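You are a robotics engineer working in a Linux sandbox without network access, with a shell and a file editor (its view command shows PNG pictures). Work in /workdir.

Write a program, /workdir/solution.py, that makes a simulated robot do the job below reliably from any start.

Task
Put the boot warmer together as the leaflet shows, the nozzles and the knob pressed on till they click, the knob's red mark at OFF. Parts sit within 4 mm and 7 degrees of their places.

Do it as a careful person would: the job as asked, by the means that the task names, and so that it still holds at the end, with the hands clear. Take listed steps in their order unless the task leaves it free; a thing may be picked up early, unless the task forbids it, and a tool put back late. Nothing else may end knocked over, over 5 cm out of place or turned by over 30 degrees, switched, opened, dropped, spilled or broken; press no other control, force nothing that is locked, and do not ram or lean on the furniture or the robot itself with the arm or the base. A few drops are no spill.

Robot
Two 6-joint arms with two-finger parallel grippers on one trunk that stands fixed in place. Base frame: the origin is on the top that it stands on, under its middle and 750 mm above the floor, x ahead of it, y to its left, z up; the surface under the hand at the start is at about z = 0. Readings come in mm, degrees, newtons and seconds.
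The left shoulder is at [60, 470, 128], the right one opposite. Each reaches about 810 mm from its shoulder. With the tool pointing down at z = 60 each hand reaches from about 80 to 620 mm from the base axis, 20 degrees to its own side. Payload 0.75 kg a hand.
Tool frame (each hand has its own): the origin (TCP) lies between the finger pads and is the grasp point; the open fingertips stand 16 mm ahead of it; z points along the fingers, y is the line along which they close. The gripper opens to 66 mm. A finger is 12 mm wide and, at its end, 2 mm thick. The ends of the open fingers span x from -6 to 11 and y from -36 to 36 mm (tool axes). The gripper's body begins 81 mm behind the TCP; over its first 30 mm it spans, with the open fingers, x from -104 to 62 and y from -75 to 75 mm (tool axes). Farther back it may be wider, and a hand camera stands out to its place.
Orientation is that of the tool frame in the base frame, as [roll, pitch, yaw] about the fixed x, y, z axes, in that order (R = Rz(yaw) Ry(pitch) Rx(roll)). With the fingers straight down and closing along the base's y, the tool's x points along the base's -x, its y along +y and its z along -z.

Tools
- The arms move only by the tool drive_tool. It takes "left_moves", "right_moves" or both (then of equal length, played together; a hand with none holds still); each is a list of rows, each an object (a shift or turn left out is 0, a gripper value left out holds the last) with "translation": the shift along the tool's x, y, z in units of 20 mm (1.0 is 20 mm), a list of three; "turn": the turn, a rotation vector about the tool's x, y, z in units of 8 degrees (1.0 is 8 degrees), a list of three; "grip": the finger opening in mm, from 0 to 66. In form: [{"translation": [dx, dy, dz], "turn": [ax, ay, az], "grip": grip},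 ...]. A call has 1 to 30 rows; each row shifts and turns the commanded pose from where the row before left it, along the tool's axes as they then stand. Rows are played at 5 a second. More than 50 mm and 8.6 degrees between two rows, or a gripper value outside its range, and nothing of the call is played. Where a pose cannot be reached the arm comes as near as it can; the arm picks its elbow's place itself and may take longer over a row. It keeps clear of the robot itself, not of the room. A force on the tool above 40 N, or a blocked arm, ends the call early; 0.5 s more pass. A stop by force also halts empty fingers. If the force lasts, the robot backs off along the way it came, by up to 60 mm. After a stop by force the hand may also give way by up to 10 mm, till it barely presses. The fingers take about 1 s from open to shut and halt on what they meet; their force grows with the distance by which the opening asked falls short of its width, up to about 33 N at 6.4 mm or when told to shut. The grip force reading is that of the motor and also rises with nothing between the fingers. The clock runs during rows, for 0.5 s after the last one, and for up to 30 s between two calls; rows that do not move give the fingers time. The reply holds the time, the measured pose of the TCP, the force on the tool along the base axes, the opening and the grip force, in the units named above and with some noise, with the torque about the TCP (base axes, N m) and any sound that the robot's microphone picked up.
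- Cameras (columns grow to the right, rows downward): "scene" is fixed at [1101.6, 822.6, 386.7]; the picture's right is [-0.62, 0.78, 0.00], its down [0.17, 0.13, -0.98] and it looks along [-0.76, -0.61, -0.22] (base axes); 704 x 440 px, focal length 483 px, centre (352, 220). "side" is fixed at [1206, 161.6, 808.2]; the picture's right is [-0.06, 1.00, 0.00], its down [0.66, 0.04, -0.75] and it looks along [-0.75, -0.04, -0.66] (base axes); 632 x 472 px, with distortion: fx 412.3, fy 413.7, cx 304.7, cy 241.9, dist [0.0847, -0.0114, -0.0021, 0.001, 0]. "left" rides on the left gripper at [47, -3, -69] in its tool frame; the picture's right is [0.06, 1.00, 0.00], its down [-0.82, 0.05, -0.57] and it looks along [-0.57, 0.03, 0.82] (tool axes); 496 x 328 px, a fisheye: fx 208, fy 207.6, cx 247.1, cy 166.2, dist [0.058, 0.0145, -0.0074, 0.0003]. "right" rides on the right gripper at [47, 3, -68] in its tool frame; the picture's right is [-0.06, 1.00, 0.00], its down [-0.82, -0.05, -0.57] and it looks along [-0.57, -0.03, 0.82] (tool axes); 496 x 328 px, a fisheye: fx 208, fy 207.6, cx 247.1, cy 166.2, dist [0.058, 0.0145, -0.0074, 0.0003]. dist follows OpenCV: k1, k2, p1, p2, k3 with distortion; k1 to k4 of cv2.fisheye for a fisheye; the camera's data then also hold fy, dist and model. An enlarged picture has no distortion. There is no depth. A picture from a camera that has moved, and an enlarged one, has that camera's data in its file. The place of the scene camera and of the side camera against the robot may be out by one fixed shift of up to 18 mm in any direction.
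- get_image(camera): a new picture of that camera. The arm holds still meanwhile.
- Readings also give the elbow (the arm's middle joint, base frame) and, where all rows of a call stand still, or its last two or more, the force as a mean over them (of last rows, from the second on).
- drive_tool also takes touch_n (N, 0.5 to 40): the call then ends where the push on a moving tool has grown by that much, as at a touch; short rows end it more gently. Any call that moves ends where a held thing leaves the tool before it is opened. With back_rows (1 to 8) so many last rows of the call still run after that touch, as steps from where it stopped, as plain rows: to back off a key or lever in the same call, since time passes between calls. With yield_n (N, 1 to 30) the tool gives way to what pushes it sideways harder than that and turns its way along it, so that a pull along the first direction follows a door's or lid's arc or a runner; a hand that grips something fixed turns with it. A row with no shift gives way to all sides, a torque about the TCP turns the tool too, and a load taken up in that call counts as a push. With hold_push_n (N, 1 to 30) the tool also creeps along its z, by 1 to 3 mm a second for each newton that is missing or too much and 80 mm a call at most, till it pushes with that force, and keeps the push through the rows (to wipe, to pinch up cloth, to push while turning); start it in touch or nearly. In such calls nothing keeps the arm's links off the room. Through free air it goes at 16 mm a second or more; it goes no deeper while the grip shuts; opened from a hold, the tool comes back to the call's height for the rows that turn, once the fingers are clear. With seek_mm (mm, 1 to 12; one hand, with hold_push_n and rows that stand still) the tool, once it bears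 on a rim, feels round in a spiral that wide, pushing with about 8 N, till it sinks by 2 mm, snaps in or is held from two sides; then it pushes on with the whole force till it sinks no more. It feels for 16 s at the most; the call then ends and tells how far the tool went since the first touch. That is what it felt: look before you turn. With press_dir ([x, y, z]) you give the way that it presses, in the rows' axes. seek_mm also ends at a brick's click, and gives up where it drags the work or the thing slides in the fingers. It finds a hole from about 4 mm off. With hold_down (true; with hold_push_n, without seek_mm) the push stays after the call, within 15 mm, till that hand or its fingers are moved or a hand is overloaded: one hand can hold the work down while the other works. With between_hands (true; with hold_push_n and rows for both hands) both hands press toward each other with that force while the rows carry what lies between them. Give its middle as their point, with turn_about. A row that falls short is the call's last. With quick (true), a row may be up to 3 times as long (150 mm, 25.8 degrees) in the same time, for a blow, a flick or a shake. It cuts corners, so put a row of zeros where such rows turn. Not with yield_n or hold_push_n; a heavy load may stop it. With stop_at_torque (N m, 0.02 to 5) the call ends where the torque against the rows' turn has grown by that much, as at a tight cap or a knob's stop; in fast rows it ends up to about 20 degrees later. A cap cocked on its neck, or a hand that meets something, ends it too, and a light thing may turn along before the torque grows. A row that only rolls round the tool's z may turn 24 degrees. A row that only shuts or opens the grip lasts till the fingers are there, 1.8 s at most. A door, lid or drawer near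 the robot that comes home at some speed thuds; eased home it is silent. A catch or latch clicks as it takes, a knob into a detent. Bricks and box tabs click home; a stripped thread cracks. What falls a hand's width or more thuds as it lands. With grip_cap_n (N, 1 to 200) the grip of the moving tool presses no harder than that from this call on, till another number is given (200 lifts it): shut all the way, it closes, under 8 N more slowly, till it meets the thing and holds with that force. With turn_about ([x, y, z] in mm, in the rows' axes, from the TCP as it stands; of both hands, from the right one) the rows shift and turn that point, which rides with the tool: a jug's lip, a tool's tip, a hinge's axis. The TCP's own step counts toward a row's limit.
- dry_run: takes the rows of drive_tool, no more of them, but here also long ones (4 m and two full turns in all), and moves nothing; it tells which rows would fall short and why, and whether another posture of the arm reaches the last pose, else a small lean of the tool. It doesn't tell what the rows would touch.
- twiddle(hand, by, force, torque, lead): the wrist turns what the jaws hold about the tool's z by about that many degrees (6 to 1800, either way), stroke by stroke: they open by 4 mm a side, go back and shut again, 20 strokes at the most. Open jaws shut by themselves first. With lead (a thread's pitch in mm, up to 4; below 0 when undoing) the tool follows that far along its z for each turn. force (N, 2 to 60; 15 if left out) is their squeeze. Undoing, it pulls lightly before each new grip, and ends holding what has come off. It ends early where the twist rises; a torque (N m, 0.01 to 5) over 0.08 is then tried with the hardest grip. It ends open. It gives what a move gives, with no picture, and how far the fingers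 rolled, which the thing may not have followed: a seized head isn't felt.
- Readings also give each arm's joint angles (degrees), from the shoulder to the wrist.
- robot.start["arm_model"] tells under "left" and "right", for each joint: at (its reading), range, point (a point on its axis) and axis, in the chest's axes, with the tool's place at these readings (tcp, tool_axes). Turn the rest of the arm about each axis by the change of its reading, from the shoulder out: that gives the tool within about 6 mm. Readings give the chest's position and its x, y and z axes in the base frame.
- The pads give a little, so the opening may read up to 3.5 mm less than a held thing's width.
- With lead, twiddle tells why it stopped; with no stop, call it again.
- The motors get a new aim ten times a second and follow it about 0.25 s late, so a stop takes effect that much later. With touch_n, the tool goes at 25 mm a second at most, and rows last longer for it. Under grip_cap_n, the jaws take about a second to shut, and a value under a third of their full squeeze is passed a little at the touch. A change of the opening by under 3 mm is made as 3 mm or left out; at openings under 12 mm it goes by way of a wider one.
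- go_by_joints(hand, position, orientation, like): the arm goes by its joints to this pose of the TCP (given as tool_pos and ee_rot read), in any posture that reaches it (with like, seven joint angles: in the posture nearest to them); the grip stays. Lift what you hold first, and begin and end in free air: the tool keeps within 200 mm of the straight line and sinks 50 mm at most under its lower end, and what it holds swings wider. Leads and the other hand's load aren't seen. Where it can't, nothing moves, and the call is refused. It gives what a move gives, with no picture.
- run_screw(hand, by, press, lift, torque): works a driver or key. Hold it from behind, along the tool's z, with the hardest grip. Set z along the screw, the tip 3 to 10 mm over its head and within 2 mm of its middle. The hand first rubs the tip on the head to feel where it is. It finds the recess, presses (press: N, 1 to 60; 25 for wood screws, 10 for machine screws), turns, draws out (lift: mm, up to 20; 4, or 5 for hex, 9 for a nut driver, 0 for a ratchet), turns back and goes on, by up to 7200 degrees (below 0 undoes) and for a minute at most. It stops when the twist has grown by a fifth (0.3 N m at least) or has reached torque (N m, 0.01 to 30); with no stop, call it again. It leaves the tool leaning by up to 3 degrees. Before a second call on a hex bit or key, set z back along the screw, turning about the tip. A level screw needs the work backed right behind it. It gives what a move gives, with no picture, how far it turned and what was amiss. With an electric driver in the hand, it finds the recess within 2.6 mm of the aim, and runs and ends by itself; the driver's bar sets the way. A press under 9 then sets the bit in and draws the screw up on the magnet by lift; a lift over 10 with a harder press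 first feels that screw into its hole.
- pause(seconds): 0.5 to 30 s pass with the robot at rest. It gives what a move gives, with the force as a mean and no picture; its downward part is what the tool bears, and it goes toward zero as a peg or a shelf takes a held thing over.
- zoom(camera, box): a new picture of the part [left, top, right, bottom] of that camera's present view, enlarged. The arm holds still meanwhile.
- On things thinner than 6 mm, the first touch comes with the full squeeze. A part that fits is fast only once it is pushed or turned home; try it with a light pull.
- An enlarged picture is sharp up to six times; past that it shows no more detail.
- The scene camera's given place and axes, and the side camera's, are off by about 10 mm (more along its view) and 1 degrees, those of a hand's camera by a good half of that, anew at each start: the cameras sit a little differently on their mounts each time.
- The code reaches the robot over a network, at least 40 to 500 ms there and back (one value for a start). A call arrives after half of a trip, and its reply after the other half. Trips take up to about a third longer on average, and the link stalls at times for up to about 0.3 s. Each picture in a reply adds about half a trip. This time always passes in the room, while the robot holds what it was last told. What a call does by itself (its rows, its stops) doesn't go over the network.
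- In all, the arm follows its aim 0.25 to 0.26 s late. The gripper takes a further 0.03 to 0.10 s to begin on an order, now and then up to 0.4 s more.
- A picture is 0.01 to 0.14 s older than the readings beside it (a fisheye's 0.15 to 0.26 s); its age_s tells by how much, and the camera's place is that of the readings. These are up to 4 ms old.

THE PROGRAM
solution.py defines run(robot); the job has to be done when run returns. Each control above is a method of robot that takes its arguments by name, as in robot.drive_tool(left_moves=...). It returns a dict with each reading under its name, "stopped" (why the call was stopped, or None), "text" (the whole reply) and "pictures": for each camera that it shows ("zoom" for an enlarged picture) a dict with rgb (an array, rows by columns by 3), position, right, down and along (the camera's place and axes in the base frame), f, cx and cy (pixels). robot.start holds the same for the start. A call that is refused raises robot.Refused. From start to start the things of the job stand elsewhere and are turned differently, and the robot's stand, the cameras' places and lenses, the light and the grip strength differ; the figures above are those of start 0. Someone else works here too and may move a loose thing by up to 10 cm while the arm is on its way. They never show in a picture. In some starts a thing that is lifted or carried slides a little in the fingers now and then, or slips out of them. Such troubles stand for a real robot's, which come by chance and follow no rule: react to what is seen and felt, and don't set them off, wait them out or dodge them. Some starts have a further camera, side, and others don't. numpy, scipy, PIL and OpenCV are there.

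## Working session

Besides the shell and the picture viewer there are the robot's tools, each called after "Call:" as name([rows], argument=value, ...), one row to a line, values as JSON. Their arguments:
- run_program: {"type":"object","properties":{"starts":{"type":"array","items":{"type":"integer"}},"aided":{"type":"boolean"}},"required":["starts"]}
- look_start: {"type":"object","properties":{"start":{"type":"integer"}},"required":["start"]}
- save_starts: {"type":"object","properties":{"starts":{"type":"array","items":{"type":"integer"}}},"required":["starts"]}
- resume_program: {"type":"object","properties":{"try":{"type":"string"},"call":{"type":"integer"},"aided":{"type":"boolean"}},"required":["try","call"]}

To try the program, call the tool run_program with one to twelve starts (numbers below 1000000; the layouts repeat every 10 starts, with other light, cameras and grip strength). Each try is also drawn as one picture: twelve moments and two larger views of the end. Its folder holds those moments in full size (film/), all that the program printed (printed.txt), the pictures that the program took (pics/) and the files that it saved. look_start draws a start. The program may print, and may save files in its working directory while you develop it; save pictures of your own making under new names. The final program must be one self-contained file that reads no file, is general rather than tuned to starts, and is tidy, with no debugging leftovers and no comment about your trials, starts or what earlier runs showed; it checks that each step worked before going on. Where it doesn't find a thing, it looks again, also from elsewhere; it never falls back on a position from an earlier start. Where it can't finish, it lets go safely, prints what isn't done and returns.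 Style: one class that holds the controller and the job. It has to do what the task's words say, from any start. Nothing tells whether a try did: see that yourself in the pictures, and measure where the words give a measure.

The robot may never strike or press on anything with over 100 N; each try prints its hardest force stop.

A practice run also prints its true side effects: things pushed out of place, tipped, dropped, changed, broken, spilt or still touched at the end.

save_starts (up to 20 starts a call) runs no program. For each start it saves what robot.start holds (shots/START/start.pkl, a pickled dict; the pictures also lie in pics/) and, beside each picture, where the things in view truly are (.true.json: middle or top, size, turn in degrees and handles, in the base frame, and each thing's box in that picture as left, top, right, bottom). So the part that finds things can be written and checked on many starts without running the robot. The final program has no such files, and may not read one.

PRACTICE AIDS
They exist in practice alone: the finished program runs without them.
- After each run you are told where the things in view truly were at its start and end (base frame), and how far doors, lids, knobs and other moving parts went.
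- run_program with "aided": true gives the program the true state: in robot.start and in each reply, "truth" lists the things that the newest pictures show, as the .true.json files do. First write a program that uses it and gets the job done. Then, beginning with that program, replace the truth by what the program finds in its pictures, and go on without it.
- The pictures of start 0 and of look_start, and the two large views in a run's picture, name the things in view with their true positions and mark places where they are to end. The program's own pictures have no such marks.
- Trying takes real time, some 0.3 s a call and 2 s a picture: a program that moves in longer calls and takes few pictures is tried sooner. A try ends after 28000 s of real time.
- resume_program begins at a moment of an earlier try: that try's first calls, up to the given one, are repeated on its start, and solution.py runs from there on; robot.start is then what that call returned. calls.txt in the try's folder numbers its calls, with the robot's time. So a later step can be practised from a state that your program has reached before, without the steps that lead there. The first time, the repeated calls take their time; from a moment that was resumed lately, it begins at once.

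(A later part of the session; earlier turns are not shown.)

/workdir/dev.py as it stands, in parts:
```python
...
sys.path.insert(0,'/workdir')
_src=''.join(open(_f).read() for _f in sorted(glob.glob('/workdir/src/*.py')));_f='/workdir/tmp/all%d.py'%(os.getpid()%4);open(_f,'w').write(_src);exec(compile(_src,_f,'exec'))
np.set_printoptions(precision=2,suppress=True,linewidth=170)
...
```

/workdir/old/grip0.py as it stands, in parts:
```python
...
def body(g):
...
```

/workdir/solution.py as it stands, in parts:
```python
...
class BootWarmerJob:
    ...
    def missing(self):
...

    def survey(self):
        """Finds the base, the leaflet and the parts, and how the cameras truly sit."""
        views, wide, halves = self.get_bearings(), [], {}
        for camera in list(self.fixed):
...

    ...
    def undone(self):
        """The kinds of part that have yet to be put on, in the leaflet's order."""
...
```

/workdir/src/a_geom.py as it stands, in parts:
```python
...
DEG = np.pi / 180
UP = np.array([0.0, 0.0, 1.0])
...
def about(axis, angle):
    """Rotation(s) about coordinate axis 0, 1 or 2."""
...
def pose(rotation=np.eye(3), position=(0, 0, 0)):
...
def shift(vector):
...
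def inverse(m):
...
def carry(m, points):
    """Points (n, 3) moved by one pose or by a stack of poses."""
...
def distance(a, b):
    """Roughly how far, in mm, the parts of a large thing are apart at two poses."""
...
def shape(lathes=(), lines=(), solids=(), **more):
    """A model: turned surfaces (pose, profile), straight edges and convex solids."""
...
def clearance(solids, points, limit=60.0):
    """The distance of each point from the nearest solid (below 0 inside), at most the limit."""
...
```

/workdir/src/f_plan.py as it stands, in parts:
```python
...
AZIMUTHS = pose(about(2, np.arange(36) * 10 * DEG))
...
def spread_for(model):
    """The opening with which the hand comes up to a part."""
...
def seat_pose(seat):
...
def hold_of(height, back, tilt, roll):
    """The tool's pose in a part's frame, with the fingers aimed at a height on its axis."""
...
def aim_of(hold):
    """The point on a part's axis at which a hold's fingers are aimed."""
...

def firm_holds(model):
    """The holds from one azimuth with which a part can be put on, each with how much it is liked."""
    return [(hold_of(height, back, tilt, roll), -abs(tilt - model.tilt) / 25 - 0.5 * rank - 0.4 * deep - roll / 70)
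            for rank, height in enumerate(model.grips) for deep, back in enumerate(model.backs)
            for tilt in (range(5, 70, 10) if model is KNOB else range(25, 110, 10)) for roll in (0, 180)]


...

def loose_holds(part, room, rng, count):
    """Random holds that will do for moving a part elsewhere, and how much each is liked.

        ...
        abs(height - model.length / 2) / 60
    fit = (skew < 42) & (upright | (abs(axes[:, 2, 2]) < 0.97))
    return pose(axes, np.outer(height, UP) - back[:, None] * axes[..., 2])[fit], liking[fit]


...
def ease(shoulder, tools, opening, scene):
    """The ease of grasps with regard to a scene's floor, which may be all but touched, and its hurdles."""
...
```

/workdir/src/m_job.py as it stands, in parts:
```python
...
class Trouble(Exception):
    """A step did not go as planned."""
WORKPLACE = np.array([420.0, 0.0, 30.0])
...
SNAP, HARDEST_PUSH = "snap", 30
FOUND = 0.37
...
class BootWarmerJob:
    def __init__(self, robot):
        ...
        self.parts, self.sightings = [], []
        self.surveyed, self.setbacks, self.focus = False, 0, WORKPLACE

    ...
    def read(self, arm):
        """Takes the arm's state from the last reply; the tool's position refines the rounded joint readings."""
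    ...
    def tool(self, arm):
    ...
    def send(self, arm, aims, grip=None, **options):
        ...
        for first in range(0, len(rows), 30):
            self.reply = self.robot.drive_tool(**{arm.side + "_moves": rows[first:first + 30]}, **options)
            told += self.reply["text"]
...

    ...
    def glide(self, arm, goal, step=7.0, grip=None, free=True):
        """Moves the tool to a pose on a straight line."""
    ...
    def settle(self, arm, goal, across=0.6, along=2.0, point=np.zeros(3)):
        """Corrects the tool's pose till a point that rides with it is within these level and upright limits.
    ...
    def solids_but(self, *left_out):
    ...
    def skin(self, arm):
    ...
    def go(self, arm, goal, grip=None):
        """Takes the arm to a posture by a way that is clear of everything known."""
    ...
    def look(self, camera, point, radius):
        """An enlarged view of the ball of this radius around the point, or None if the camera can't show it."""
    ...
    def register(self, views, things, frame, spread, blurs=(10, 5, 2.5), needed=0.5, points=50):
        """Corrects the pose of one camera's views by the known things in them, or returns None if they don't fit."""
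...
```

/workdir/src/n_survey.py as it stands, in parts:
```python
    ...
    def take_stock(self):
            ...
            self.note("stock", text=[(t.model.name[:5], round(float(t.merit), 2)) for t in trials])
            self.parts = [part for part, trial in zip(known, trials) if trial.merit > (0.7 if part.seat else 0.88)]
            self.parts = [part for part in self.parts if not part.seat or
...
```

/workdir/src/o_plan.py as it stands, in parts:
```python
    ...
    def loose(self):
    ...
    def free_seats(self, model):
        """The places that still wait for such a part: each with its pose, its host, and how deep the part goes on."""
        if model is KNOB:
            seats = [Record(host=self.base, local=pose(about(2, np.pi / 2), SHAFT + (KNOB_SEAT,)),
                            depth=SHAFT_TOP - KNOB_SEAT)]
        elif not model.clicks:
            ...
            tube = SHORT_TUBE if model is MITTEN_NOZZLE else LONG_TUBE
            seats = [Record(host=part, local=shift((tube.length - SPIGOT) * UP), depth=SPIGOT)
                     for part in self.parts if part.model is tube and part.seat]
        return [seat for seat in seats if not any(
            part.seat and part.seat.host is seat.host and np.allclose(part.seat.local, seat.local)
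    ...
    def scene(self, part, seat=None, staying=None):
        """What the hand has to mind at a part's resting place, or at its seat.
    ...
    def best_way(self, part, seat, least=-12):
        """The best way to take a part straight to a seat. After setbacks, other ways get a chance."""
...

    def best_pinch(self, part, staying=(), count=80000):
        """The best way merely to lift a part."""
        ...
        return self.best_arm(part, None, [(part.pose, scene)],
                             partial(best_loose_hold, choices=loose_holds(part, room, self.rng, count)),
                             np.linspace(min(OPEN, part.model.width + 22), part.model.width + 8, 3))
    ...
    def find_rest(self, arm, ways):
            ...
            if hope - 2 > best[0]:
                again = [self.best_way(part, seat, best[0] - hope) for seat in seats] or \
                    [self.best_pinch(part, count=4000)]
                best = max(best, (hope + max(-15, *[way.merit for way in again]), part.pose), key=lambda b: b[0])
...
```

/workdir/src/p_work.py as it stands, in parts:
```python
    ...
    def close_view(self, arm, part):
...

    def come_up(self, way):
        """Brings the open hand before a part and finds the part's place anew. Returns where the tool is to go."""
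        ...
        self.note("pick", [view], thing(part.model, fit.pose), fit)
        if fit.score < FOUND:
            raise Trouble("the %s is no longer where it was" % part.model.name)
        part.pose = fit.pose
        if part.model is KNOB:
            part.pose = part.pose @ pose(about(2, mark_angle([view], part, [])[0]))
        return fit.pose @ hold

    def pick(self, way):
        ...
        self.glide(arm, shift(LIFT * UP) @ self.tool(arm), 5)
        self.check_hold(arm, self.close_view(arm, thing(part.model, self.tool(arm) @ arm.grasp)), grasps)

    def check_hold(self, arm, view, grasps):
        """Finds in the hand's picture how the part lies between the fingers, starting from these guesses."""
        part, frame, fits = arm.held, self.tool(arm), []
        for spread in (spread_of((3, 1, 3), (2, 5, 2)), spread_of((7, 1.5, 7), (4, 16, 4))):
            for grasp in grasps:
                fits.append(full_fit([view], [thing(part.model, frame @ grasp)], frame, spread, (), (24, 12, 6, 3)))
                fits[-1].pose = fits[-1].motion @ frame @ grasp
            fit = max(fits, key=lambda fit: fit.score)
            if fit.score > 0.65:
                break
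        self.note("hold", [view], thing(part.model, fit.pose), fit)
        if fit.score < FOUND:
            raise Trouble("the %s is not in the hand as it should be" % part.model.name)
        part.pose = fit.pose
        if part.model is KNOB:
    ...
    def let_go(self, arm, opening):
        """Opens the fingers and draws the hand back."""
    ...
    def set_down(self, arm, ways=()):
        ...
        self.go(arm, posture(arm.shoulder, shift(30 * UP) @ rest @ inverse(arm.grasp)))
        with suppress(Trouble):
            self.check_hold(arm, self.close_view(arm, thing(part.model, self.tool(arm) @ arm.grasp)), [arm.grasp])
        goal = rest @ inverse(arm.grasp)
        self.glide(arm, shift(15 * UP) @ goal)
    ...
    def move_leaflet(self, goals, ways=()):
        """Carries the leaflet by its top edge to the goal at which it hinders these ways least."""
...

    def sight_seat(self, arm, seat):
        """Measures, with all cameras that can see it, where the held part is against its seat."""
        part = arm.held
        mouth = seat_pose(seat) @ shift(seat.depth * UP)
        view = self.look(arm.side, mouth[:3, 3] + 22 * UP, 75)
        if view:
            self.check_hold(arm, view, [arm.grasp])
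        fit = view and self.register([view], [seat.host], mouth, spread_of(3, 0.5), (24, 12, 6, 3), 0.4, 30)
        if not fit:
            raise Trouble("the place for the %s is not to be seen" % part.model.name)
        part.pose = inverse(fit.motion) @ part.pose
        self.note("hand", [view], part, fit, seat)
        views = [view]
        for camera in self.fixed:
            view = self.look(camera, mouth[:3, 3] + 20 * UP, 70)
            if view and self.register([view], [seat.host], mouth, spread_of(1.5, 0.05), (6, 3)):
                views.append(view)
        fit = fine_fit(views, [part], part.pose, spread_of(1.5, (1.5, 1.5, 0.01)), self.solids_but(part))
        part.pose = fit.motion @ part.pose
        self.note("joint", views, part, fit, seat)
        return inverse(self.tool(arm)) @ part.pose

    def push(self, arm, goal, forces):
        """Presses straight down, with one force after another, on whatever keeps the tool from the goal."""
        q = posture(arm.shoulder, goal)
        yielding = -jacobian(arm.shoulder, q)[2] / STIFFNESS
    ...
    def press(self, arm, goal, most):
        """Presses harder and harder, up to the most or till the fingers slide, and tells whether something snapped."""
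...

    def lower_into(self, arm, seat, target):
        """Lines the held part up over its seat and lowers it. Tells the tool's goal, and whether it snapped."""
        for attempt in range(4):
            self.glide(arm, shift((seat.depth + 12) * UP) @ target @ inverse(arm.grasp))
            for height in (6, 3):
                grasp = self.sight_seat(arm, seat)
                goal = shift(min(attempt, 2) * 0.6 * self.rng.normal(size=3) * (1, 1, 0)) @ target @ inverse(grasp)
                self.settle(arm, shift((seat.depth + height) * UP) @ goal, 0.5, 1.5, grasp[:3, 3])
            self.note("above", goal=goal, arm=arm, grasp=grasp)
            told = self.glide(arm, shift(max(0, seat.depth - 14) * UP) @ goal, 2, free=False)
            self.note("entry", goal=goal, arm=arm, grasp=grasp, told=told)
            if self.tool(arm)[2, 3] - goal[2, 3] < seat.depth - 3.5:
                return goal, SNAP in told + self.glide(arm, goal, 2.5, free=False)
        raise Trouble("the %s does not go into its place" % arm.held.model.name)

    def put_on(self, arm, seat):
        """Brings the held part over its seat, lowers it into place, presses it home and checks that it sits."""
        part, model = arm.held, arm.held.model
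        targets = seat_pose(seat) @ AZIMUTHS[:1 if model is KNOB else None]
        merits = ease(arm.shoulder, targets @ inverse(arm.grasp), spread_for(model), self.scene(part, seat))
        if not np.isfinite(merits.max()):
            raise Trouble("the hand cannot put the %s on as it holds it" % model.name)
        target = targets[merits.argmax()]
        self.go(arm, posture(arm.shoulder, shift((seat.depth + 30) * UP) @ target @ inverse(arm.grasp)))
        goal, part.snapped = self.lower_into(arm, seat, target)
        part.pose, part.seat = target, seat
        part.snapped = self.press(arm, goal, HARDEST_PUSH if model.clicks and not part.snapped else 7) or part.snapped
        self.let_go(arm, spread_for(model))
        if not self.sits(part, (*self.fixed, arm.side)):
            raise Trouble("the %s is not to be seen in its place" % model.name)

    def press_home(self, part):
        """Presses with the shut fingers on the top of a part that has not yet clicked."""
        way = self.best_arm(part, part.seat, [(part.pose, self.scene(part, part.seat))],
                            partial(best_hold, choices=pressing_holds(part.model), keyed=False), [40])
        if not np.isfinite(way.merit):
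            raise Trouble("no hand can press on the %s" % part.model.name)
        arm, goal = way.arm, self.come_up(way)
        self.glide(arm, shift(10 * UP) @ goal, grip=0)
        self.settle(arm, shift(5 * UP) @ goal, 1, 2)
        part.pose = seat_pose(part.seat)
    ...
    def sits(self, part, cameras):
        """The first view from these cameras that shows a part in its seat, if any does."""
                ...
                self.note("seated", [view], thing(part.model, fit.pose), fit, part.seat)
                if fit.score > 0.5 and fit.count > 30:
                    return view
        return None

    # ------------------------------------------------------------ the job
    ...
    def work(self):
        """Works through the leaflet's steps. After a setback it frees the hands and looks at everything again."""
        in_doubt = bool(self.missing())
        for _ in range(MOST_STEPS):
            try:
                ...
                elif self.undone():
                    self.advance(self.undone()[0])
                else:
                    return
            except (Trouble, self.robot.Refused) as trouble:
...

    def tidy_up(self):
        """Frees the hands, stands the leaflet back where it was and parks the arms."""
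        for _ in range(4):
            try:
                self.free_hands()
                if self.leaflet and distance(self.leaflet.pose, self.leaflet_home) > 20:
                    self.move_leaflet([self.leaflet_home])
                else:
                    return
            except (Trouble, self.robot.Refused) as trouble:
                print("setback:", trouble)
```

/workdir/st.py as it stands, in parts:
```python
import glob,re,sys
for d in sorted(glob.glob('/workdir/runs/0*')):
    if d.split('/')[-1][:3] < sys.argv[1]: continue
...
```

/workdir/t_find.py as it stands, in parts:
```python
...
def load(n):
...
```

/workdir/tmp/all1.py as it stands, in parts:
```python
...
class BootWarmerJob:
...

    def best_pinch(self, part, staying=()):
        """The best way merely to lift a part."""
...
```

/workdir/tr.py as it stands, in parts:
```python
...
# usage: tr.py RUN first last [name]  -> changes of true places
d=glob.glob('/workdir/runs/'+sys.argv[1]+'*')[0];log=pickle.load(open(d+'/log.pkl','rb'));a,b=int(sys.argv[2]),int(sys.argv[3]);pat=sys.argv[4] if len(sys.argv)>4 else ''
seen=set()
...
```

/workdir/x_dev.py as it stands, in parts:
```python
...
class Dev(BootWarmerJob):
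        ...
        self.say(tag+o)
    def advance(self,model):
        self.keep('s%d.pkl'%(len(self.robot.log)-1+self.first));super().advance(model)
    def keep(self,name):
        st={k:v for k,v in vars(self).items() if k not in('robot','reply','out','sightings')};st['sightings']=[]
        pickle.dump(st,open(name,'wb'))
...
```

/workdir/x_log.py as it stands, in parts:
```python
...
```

```bash
cd /workdir && python3 - <<'EOF'
import re
def sub(f,a,b):
    s=open('src/'+f).read();assert s.count(a)==1,(f,a,s.count(a));open('src/'+f,'w').write(s.replace(a,b))
sub('f_plan.py','''def firm_holds(model):
    """The holds from one azimuth with which a part can be put on, each with how much it is liked."""
    return [(hold_of(height, back, tilt, roll), -abs(tilt - model.tilt) / 25 - 0.5 * rank - 0.4 * deep - roll / 70)
            for rank, height in enumerate(model.grips) for deep, back in enumerate(model.backs)
            for tilt in (range(5, 70, 10) if model is KNOB else range(25, 110, 10)) for roll in (0, 180)]
''','''def clears_body(holds, points):
    """Whether, with each hold, these points of a part stay well away from the gripper's body."""
    return clearance(HAND_SOLIDS, carry(inverse(holds), points), 13.0).min(-1) > 12


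def firm_holds(model):
    """The holds from one azimuth with which a part can be put on, each with how much it is liked.

    With the fingers near level, the hand's camera looks up into the room and sees the seat poorly."""
    choices = [(hold_of(height, back, tilt, roll),
                -abs(tilt - model.tilt) / 25 - max(0, tilt - 75) / 10 - 0.5 * rank - 0.4 * deep - roll / 70)
               for rank, height in enumerate(model.grips) for deep, back in enumerate(model.backs)
               for tilt in (range(5, 70, 10) if model is KNOB else range(25, 100, 10)) for roll in (0, 180)]
    return [(hold, liking) for hold, liking in choices if clears_body(hold, model.skin)]
''')
sub('f_plan.py','''    fit = (skew < 42) & (upright | (abs(axes[:, 2, 2]) < 0.97))
    return pose(axes, np.outer(height, UP) - back[:, None] * axes[..., 2])[fit], liking[fit]
''','''    holds = pose(axes, np.outer(height, UP) - back[:, None] * axes[..., 2])
    fit = (skew < 42) & (clears_body(holds, model.skin[::7]) if upright else abs(axes[:, 2, 2]) < 0.97)
    return holds[fit], liking[fit]
''')
sub('o_plan.py','''            seats = [Record(host=part, local=shift((tube.length - SPIGOT) * UP), depth=SPIGOT)
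                     for part in self.parts if part.model is tube and part.seat]
''','''            hosts = [part for part in self.parts if part.model is tube and part.seat] + \\
                [thing(tube, seat_pose(seat)) for seat in self.free_seats(tube)]
            seats = [Record(host=host, local=shift((tube.length - SPIGOT) * UP), depth=SPIGOT) for host in hosts]
''')
sub('o_plan.py','''        """The places that still wait for such a part: each with its pose, its host, and how deep the part goes on."""
''','''        """The places that still wait for such a part: each with its pose, its host, and how deep the part goes on.

        For planning ahead, a tube that has yet to be put in counts as a host too."""
''')
sub('o_plan.py','''                again = [self.best_way(part, seat, best[0] - hope) for seat in seats] or \\
                    [self.best_pinch(part, count=4000)]
''','''                again = [self.best_way(part, seat, best[0] - hope) for seat in seats]
''')
sub('o_plan.py','def best_pinch(self, part, staying=(), count=80000):','def best_pinch(self, part, staying=()):')
sub('o_plan.py','loose_holds(part, room, self.rng, count)','loose_holds(part, room, self.rng)')
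sub('f_plan.py','def loose_holds(part, room, rng, count):','def loose_holds(part, room, rng, count=80000):')
sub('n_survey.py','(0.7 if part.seat else 0.88)','(0.58 if part.seat else 0.88)')
s=open('src/p_work.py').read()
a=s.index('    def check_hold(');b=s.index('        self.note("hold"')
s=s[:a]+'''    def check_hold(self, arm, view, grasps):
        """Finds in the hand's picture how the part lies between the fingers, starting from these guesses.

        A fit that may stray far from them has to be much better to be believed."""
        part, frame, fits = arm.held, self.tool(arm), []
        for spread, doubt in ((spread_of((3, 1, 3), (2, 5, 2)), 0), (spread_of((7, 1.5, 7), (4, 16, 4)), 0.14)):
            for grasp in grasps:
                fit = full_fit([view], [thing(part.model, frame @ grasp)], frame, spread, (), (24, 12, 6, 3))
                fit.pose, fit.merit = fit.motion @ frame @ grasp, fit.score - doubt
                fits.append(fit)
            fit = max(fits, key=lambda fit: fit.merit)
            if fit.score > 0.65:
                break
'''+s[b:]
a=s.index('    def sight_seat(');b=s.index('    def push(')
s=s[:a]+'''    def sight_seat(self, arm, seat):
        """Measures, with all cameras that can see it, how the held part has to be guided to meet its seat.

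        Returns the part's pose in the tool's frame, corrected for the arm's error, or None if it can't be made out."""
        part, mouth = arm.held, seat_pose(seat) @ shift(seat.depth * UP)
        view = self.look(arm.side, mouth[:3, 3] + 22 * UP, 75)
        if view:
            self.check_hold(arm, view, [arm.grasp])
        fit = view and self.register([view], [seat.host], mouth, spread_of(3, 0.5), (24, 12, 6, 3), 0.4, 30)
        if not fit:
            self.note("unseen")
            return None
        part.pose = inverse(fit.motion) @ part.pose
        self.note("hand", [view], part, fit, seat)
        views = [view]
        for camera in self.fixed:
            view = self.look(camera, mouth[:3, 3] + 20 * UP, 70)
            if view and self.register([view], [seat.host], mouth, spread_of(1.5, 0.05), (6, 3)):
                views.append(view)
        fit = fine_fit(views, [part], part.pose, spread_of(1.5, (1.5, 1.5, 0.01)), self.solids_but(part))
        part.pose = fit.motion @ part.pose
        self.note("joint", views, part, fit, seat)
        return inverse(self.tool(arm)) @ part.pose if fit.score > (0.3 if part.model is KNOB else 0.42) else None

'''+s[b:]
a=s.index('    def lower_into(');b=s.index('    def press_home(')
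s=s[:a]+'''    def lower_into(self, arm, seat, target):
        """Lines the held part up over its seat and lowers it. Returns the tool's goal, or None if it won't go in."""
        part = arm.held
        self.glide(arm, shift((seat.depth + 12) * UP) @ target @ inverse(arm.grasp))
        for height in (6, 3):
            grasp = self.sight_seat(arm, seat)
            if grasp is None:
                return None
            goal = target @ inverse(grasp)
            self.settle(arm, shift((seat.depth + height) * UP) @ goal, 0.5, 1.5, grasp[:3, 3])
        self.note("above", goal=goal, arm=arm, grasp=grasp)
        told = self.glide(arm, shift(max(0, seat.depth - 14) * UP) @ goal, 2, free=False)
        self.note("entry", goal=goal, arm=arm, grasp=grasp, told=told)
        if self.tool(arm)[2, 3] - goal[2, 3] > seat.depth - 3.5:
            return None
        told += self.glide(arm, goal, 2.5, free=False)
        part.snapped = self.press(arm, goal, 7) or SNAP in told
        return goal if part.snapped or self.tool(arm)[2, 3] - goal[2, 3] < (10 if part.model.clicks else 5) else None

    def put_on(self, arm, seat):
        """Brings the held part over its seat, lowers it into place, presses it home and checks that it sits.

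        If the part won't go in, the hand tries again from another side where it can."""
        part, model = arm.held, arm.held.model
        targets = seat_pose(seat) @ AZIMUTHS[:1 if model is KNOB else None]
        merits = ease(arm.shoulder, targets @ inverse(arm.grasp), spread_for(model), self.scene(part, seat))
        if not np.isfinite(merits.max()):
            raise Trouble("the hand cannot put the %s on as it holds it" % model.name)
        for _ in range(4):
            target = targets[merits.argmax()]
            self.go(arm, posture(arm.shoulder, shift((seat.depth + 30) * UP) @ target @ inverse(arm.grasp)))
            goal = self.lower_into(arm, seat, target)
            if goal is not None:
                break
            self.glide(arm, shift((seat.depth + 25) * UP) @ target @ inverse(arm.grasp), 4)
            merits -= 2 * np.exp(-np.linalg.norm(targets[:, :3, 0] - target[:3, 0], axis=1) / 0.3)
        else:
            raise Trouble("the %s does not go into its place" % model.name)
        part.pose, part.seat = target, seat
        if model.clicks and not part.snapped:
            part.snapped = self.press(arm, goal, HARDEST_PUSH)
        self.let_go(arm, spread_for(model))
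        if not self.sits(part, (*self.fixed, arm.side)):
            raise Trouble("the %s is not to be seen in its place" % model.name)

'''+s[b:]
open('src/p_work.py','w').write(s)
EOF
cat > replay.py <<'EOF'
# usage: from replay import *;  j=at('022_start16',526) ; j.reply=reply(k)
import glob,json,pickle,cv2,numpy as np,sys,os
src=''.join(open(f).read() for f in sorted(glob.glob('/workdir/src/*.py')))+'\n'+open('/workdir/x_log.py').read()+'\n'+open('/workdir/x_dev.py').read()
import __main__
exec(compile(src,'all','exec'),__main__.__dict__)
class Fake:
    class Refused(Exception): pass
    def __init__(s,run,k):
        s.d=glob.glob('/workdir/runs/'+run+'*')[0];s.full=pickle.load(open(s.d+'/log.pkl','rb'));s.k=k;s.start=s.full[k][2];s.log=[0]
        s.files=sorted(glob.glob(s.d+'/pics/*_zoom.png'));s.z=[i for i,l in enumerate(s.full) if l[0]=='zoom'];assert len(s.z)==len(s.files),(len(s.z),len(s.files))
    def next(s,name):
        s.k+=1;s.log.append(0);n,kw,r=s.full[s.k];assert n==name,(s.k,n,name)
        if n=='zoom':
            f=s.files[s.z.index(s.k)];p=json.load(open(f[:-3]+'json'));p['rgb']=cv2.imread(f)[:,:,::-1];r=dict(r,pictures={'zoom':p})
        return r
    def zoom(s,**k): return s.next('zoom')
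    def drive_tool(s,**k): return s.next('drive_tool')
def at(run,k):
    rb=Fake(run,k);os.makedirs('/workdir/tmp/rp',exist_ok=True);os.chdir('/workdir/tmp/rp')
    last=next(l[2] for l in rb.full[k::-1] if l[0]!='zoom');rb.start=last
    j=__main__.Dev.resumed(rb,rb.d+'/s%d.pkl'%k);j.out=sys.stdout;return j
EOF
cat > t_r1.py <<'EOF'
from replay import *
j=at('022_start16',526);rb=j.robot;arm=j.arms[0];part=[p for p in j.loose()][0]
def jump(k):
    rb.k=k;j.reply=next(l[2] for l in rb.full[k::-1] if l[0]!='zoom')
    for a in j.arms: j.read(a)
jump(530);v=j.close_view(arm,part);f=refit([v],part,resting_spread(part,4),j.solids_but(part,j.board),(24,12,6,3));part.pose=f.pose
jump(538);g=inverse(j.tool(arm))@part.pose;arm.held,arm.grasp=part,g
jump(539);j.check_hold(arm,j.close_view(arm,part),[g])
jump(543);seat=j.free_seats(BOOT_NOZZLE)[0];print(j.sight_seat(arm,seat))
for m in {m.name:m for m in KIT}.values():
    print(m.name,sorted({(round(aim_of(h)[2]),round(np.arccos(-h[2,2])/DEG),int(h[2,0]>0)) for h,l in firm_holds(m)}) if 'tube' in m.name else len(firm_holds(m)))
EOF
python3 t_r1.py
```

```text
528 1163 hold score 0.71 n428 moved [-0.2  -0.05  0.19] [-0.01 -0.01  0.15] #115
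529 1176 hold score 0.45 n182 moved [-0.73 -1.87 -4.47] [-12.71   5.95   0.44] #116
529 1176 hand score 0.62 n39 vs seat [ 6.35  5.34 26.95] lean [-12.31  -6.58] #117
531 1176 joint score 0.28 n386 moved [-0.52 -0.18  0.18] [-0.3  -0.38  0.12] vs seat [ 6.79  5.47 27.15] lean [-12.16  -7.06] #118
None
knob 28
short tube [(58, 25, 0), (58, 25, 1), (58, 35, 0), (58, 35, 1), (58, 45, 0), (58, 45, 1), (58, 55, 0), (58, 55, 1), (58, 65, 0), (58, 65, 1), (58, 75, 0), (58, 75, 1), (58, 85, 0), (58, 85, 1), (58, 95, 0), (58, 95, 1)]
mitten nozzle 96
long tube [(58, 55, 0), (58, 65, 0), (58, 65, 1), (58, 75, 0), (58, 75, 1), (58, 85, 0), (58, 85, 1), (58, 95, 0), (58, 95, 1), (75, 45, 0), (75, 55, 0), (75, 65, 0), (75, 65, 1), (75, 75, 0), (75, 75, 1), (75, 85, 0), (75, 85, 1), (75, 95, 0), (75, 95, 1), (110, 25, 0), (110, 25, 1), (110, 35, 0), (110, 35, 1), (110, 45, 0), (110, 45, 1), (110, 55, 0), (110, 55, 1), (110, 65, 0), (110, 65, 1), (110, 75, 0), (110, 75, 1), (110, 85, 0), (110, 85, 1), (110, 95, 0), (110, 95, 1)]
boot nozzle 64
```

```bash
cd /workdir && python3 - <<'EOF'
def sub(f,a,b):
    s=open('src/'+f).read();assert s.count(a)==1,(f,a,s.count(a));open('src/'+f,'w').write(s.replace(a,b))
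sub('p_work.py','''    def check_hold(self, arm, view, grasps):
        """Finds in the hand's picture how the part lies between the fingers, starting from these guesses.

        A fit that may stray far from them has to be much better to be believed."""
''','''    def check_hold(self, arm, view, grasps, needed=0.53):
        """Finds in the hand's picture how the part lies between the fingers, and tells whether that was plain.

        It starts from these guesses. A fit that may stray far from them has to be much better to be believed."""
''')
sub('p_work.py','''        if fit.score < FOUND:
            raise Trouble("the %s is not in the hand as it should be" % part.model.name)
        part.pose = fit.pose
        if part.model is KNOB:
            part.pose = part.pose @ pose(about(2, mark_angle([view], part, [])[0]))
        arm.grasp = inverse(frame) @ part.pose
''','''        part.pose = fit.pose if fit.score > needed else frame @ arm.grasp
        if part.model is KNOB and fit.score > needed:
            part.pose = part.pose @ pose(about(2, mark_angle([view], part, [])[0]))
        arm.grasp = inverse(frame) @ part.pose
        return fit.score > needed
''')
sub('p_work.py','''        self.check_hold(arm, self.close_view(arm, thing(part.model, self.tool(arm) @ arm.grasp)), grasps)
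''','''        if not self.check_hold(arm, self.held_view(arm), grasps, FOUND):
            raise Trouble("the %s is not in the hand as it should be" % part.model.name)
''')
sub('p_work.py','''        with suppress(Trouble):
            self.check_hold(arm, self.close_view(arm, thing(part.model, self.tool(arm) @ arm.grasp)), [arm.grasp])
''','''        self.check_hold(arm, self.held_view(arm), [arm.grasp])
''')
sub('p_work.py','''    def come_up(self, way):''','''    def held_view(self, arm):
        return self.close_view(arm, thing(arm.held.model, self.tool(arm) @ arm.grasp))

    def come_up(self, way):''')
EOF
grep -n "suppress" src/*.py; python3 t_r1.py | head -4; python3 - <<'EOF'
import cv2,numpy as np
ims=[cv2.imread('/workdir/tmp/rp/n%03d.jpg'%k) for k in (116,118,119,120)]
cv2.imwrite('/workdir/tmp/a.jpg',np.hstack([cv2.resize(i,(int(i.shape[1]*420/i.shape[0]),420)) for i in ims if i is not None]))
EOF
```

```text
src/a_geom.py:1:from contextlib import suppress
528 1163 hold score 0.71 n428 moved [-0.2  -0.05  0.19] [-0.01 -0.01  0.15] #115
529 1176 hold score 0.45 n182 moved [-0.73 -1.87 -4.47] [-12.71   5.95   0.44] #116
529 1176 hand score 0.62 n39 vs seat [-1.37  0.74 30.77] lean [-0.3   0.41] #117
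531 1176 joint score 0.43 n419 moved [1.25 0.42 0.43] [-0.21  0.22  0.  ] vs seat [-2.46  1.15 31.21] lean [-0.61  0.36] #118Exception ignored on flushing sys.stdout:
BrokenPipeError: [Errno 32] Broken pipe
```

View /workdir/tmp/a.jpg

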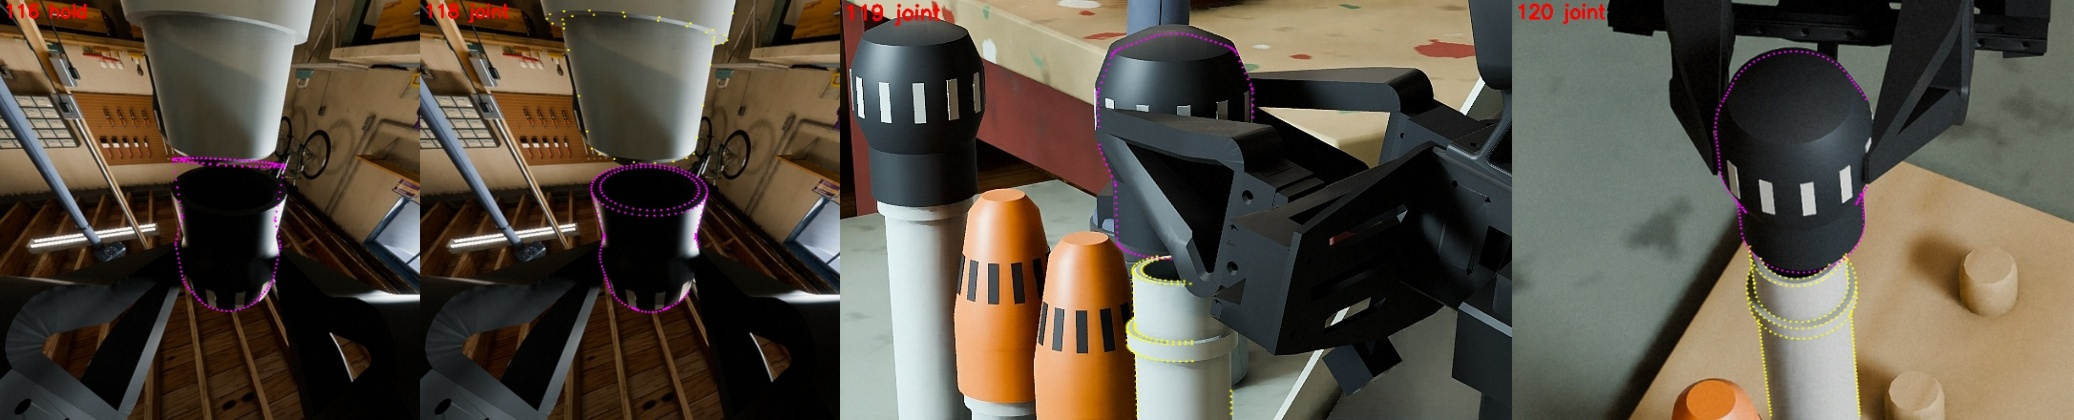

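```bash
cd /workdir && python3 - <<'EOF'
def sub(f,a,b):
    s=open('src/'+f).read();assert s.count(a)==1,(f,a,s.count(a));open('src/'+f,'w').write(s.replace(a,b))
sub('a_geom.py','from contextlib import suppress\n','')
sub('p_work.py','else 0.42) else None','else 0.38) else None')
sub('p_work.py','''        """Works through the leaflet's steps. After a setback it frees the hands and looks at everything again."""
        in_doubt = bool(self.missing())
''','''        """Works through the leaflet's steps. After a setback, and at the end, it looks at everything again."""
        in_doubt = bool(self.missing())
''')
sub('p_work.py','''                    self.advance(self.undone()[0])
                else:''','''                    self.advance(self.undone()[0])
                    in_doubt = not self.undone()
                else:''')
sub('p_work.py','''    def tidy_up(self):
        """Frees the hands, stands the leaflet back where it was and parks the arms."""
        for _ in range(4):
            try:
                self.free_hands()
                if self.leaflet and distance(self.leaflet.pose, self.leaflet_home) > 20:
                    self.move_leaflet([self.leaflet_home])
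                else:
                    return
            except (Trouble, self.robot.Refused) as trouble:
                print("setback:", trouble)
''','''    def tidy_up(self):
        """Frees the hands, stands the leaflet back where it was and parks the arms."""
        self.free_hands()
        if distance(self.leaflet.pose, self.leaflet_home) > 20:
            self.move_leaflet([self.leaflet_home])
            self.free_hands()
        if distance(self.leaflet.pose, self.leaflet_home) > 30:
            raise Trouble("the leaflet is not back in its place")

    def persist(self, step):
        """Tries a step a few times, and tells whether it came off."""
        for _ in range(4):
            try:
                step()
                return True
            except (Trouble, self.robot.Refused) as trouble:
                print("setback:", trouble)
                self.note("TROUBLE", text=trouble)
        return False

    def faults(self):
        """What is not as the leaflet shows it."""
        faults = ["a %s is not put on" % model.name for model in self.undone()]
        for part in self.parts:
            if part.seat and part.model.clicks and not part.snapped:
                faults.append("the %s has not clicked" % part.model.name)
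            if part.seat and part.model is KNOB and abs(self.mark_error) > 7 * DEG:
                faults.append("the knob's mark is %.0f degrees from OFF" % abs(self.mark_error / DEG))
        return faults

    def do(self):
        faults = []
        if self.persist(self.survey):
            self.work()
            if not self.persist(self.tidy_up):
                faults.append("the leaflet or a hand is not back in its place")
        faults += self.faults()
        print("not done: " + "; ".join(faults) if faults else "done: the boot warmer is put together")


def run(robot):
    BootWarmerJob(robot).do()
''')
sub('p_work.py','''        if not self.sits(part, (*self.fixed, arm.side)):
            raise Trouble("the %s is not to be seen in its place" % model.name)
''','''        view = self.sits(part, (arm.side, *self.fixed) if model is KNOB else (*self.fixed, arm.side))
        if not view:
            raise Trouble("the %s is not to be seen in its place" % model.name)
        if model is KNOB:
            self.mark_error = mark_angle([view], view.part, [])[0]
            self.note("mark", text=self.mark_error / DEG)
''')
sub('p_work.py','''                if fit.score > 0.5 and fit.count > 30:
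                    return view
''','''                if fit.score > 0.5 and fit.count > 30:
                    view.part = thing(part.model, fit.pose)
                    return view
''')
sub('m_job.py','self.surveyed, self.setbacks, self.focus = False, 0, WORKPLACE','self.surveyed, self.setbacks, self.focus, self.mark_error = False, 0, WORKPLACE, 0.0')
sub('p_work.py','''        part.pose, part.seat = target, seat
''','''        part.pose, part.seat, self.focus = target, seat, target[:3, 3]
''')
EOF
cat > x4.py <<'EOF'
RESUME=None
def run(robot):
    import traceback
    rb=Spy(robot)
    try:
        if RESUME:
            j=Dev.resumed(rb,RESUME);j.survey=lambda:None;j.mark_error=0
        else:
            j=Dev(rb);j.out=open('dev.txt','w')
        j.do();print('cpu %.0f'%time.process_time())
    except Exception: print(traceback.format_exc()[-900:])
    finally:
        for name,kw,r in rb.log[1:]: r.pop('pictures',None)
        rb.save()
EOF
python3 - <<'EOF'
s=open('/workdir/x_dev.py').read()
s=s.replace("    def advance(self,model):","    def survey(self):\n        super().survey();self.say([(p.model.name[:5],round(float(p.merit),2)) for p in self.parts],list(self.fixed))\n    def advance(self,model):")
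s=s.replace("if k not in('robot','reply','out','sightings')","if k not in('robot','reply','out','sightings','survey')")
open('/workdir/x_dev.py','w').write(s)
EOF
python3 build.py x_log.py x_dev.py x4.py && python3 -c "import ast;ast.parse(open('solution.py').read())"; cat allplan.sh; cat t_sim.py | head -60
```

```text
(python3 t_sim.py ${1:-0 1 12 4 3} > tmp/o1 2>&1 &  python3 t_sim.py ${2:-5 7 8 9 6} > tmp/o2 2>&1; wait); cat tmp/o1 tmp/o2 | sed 's/\.\([] ]\)/\1/g; s/  */ /g'
from t_plan import *
BootWarmerJob.note=lambda *a,**k:None
def describe(w):
    h=w.holds[0];t=w.part.pose@h
    return f"{w.part.model.name[:5]} {w.arm.side[0]} m{w.merit:.1f} tilt{np.arccos(-h[2,2])/DEG:.0f}{' flip' if h[2,0]>0 else ''} z{aim_of(h)[2]:.0f} b{np.linalg.norm(h[:3,3]-aim_of(h)):.0f} op{w.opening:.0f} {middle_of(w.part).round()[:2]}{'' if standing(w.part) else 'L'} sk{np.arcsin(abs(h[2,1]))/DEG:.0f} q{(posture(w.arm.shoulder,t)/DEG).round()[1:]}"
class Sim(BootWarmerJob):
    def pick(s,w):
        s.w=w;w.arm.held=w.part;g=inverse(w.holds[0]);aim=aim_of(w.holds[0])
        w.arm.grasp=twist(np.r_[0,0,0,turn_of(swing(g[:3,2],unit(g[:3,2]*(1,0,1))))],carry(g,[aim])[0])@g
    def put_on(s,arm,seat):
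        p=arm.held;p.seat=seat;p.pose=seat_pose(seat);arm.held=None
        if s.w.merit<-4.5: print(' put',describe(s.w))
    def set_down(s,arm,ways=()):
        t=time.time();p=arm.held;d=describe(s.w);p.pose=s.find_rest(arm,ways);p.price+=2;arm.held=None
        print(' clear' if ways else ' stage',d,'->',middle_of(p).round()[:2],p.pose[:3,2].round(1),'%.0fs'%(time.time()-t))
    def move_leaflet(s,goals,ways=()):
        t=time.time();sl=s.find_slide(goals,ways);s.leaflet.price+=3;s.leaflet.pose=sl.path[-1]
        print(' leaflet m%.1f'%sl.merit,sl.arm.side,sl.path[-1][:2,3].round(),round(yaw(sl.path[-1])),'for',ways and describe(ways[0]),'%.0fs'%(time.time()-t))
if __name__=='__main__':
  for n in map(int,sys.argv[1:]):
    j=job(n);j.__class__=Sim;j.leaflet_home=j.leaflet.pose;t0=time.time();print('==',n)
    for k in range(22):
        if not j.undone(): break
        try: j.advance(j.undone()[0])
        except Trouble as e: print(' TROUBLE',e);break
    if distance(j.leaflet.pose,j.leaflet_home)>20: j.move_leaflet([j.leaflet_home])
    print(' steps',k,'%.0fs'%(time.time()-t0))
```

```bash
cd /workdir && time sh allplan.sh 2>&1 | cut -c1-170
```

```text
== 0
 stage mitte l m-8.9 tilt99 z16 b12 op63 [621 133]L sk9 q[ 48 54 -8 52 -69] -> [257 125] [-0.8 -0.6 -0.2] 6s
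 steps 10 64s
== 1
 stage mitte r m-4.9 tilt98 z30 b4 op63 [232 -9]L sk2 q[33 79 2 68 71] -> [151 19] [ 0.5 0.9 -0.2] 4s
 put mitte l m-5.5 tilt25 z42 b7 op61 [445 95] sk0 q[ 44 33 26 106 -92]
 stage long r m-6.3 tilt103 flip z22 b5 op54 [ 163 -243]L sk2 q[ 13 116 0 64 10] -> [ 104 -146] [-0.5 -0.9 0 ] 3s
 steps 11 164s
== 12
 steps 9 41s
== 4
 stage mitte r m-5.7 tilt102 z16 b4 op63 [271 -28]L sk7 q[29 85 -2 64 50] -> [ 223 -265] [ 0.5 0.9 -0.2] 5s
 steps 10 77s
== 3
 leaflet m-0.5 left [ 20 215] -12 for boot l m-13.9 tilt67 flip z43 b8 op66 [745 189]L sk37 q[ 61 40 16 33 -49] 1s
 stage boot l m-11.1 tilt63 flip z43 b11 op66 [745 189]L sk31 q[ 59 44 27 30 -65] -> [606 158] [0 0 1] 2s
 leaflet m-0.6 left [177 235] 30 for () 0s
 steps 11 35s
== 5
 leaflet m-0.6 left [ 20 215] -12 for short l m-10.9 tilt52 z101 b5 op54 [734 171] sk0 q[ 55 39 -16 36 20] 1s
 stage short l m-7.9 tilt53 z101 b6 op54 [734 171] sk0 q[ 54 42 -21 34 26] -> [322 230] [0 0 1] 3s
 stage mitte r m-8.8 tilt55 z46 b8 op63 [605 35]L sk13 q[ 65 36 37 38 114] -> [151 19] [0 0 1] 15s
 leaflet m-0.5 left [185 269] 36 for () 0s
 steps 12 107s
== 7
 stage mitte r m-4.9 tilt100 flip z30 b4 op63 [ 361 -205]L sk3 q[ 19 105 -0 56 70] -> [ 22 -149] [ 0.8 -0.6 -0.2] 3s
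 leaflet m-0.6 left [ 55 215] 3 for mitte l m-17.4 tilt71 flip z30 b11 op49 [644 92]L sk2 q[ 61 35 -23 54 74] 1s
 stage mitte l m-13.9 tilt79 flip z46 b13 op56 [644 92]L sk18 q[ 59 38 -12 54 52] -> [364 272] [ 0.9 0.3 -0.2] 3s
 leaflet m-0.7 left [204 270] 55 for () 0s
 steps 12 60s
== 8
 stage short l m-5.1 tilt88 flip z42 b4 op54 [276 161]L sk1 q[ 17 109 0 54 -13] -> [257 125] [0.8 0.6 0 ] 3s
 stage mitte r m-4.7 tilt98 z30 b3 op63 [ 356 -133]L sk1 q[ 28 89 4 69 -33] -> [151 19] [ 0.8 0.6 -0.2] 5s
 put mitte l m-6.0 tilt25 z42 b7 op61 [445 95] sk0 q[ 38 44 25 97 -85]
 steps 11 182s
== 9
 leaflet m-1.4 left [ 20 215] -12 for long l m-4.7 tilt45 z75 b6 op52 [678 114] sk0 q[51 48 -0 36 0] 1s
 leaflet m-2.3 left [144 257] 43 for () 0s
 steps 10 31s
== 6
 stage knob l m-4.2 tilt6 z12 b12 op54 [440 210] sk0 q[24 95 -1 55 4] -> [299 168] [0 0 1] 8s
 leaflet m-0.6 left [ 20 215] -12 for mitte l m-16.2 tilt56 flip z16 b7 op63 [668 111]L sk2 q[ 61 39 -13 38 11] 1s
 clear long l m-0.7 tilt30 z119 b0 op54 [585 153] sk0 q[33 65 -1 51 1] -> [633 343] [0 0 1] 1s
 clear boot l m-9.5 tilt98 z43 b14 op62 [711 147]L sk3 q[60 37 -3 41 89] -> [407 315] [ 0.9 -0.3 0 ] 1s
 put mitte l m-6.8 tilt55 flip z18 b3 op61 [445 95] sk0 q[ 66 11 -54 133 -74]
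 leaflet m-0.6 left [216 279] 45 for () 0s
 steps 13 40s
real	7m1.068s
user	13m49.778s
sys	0m1.482s
```

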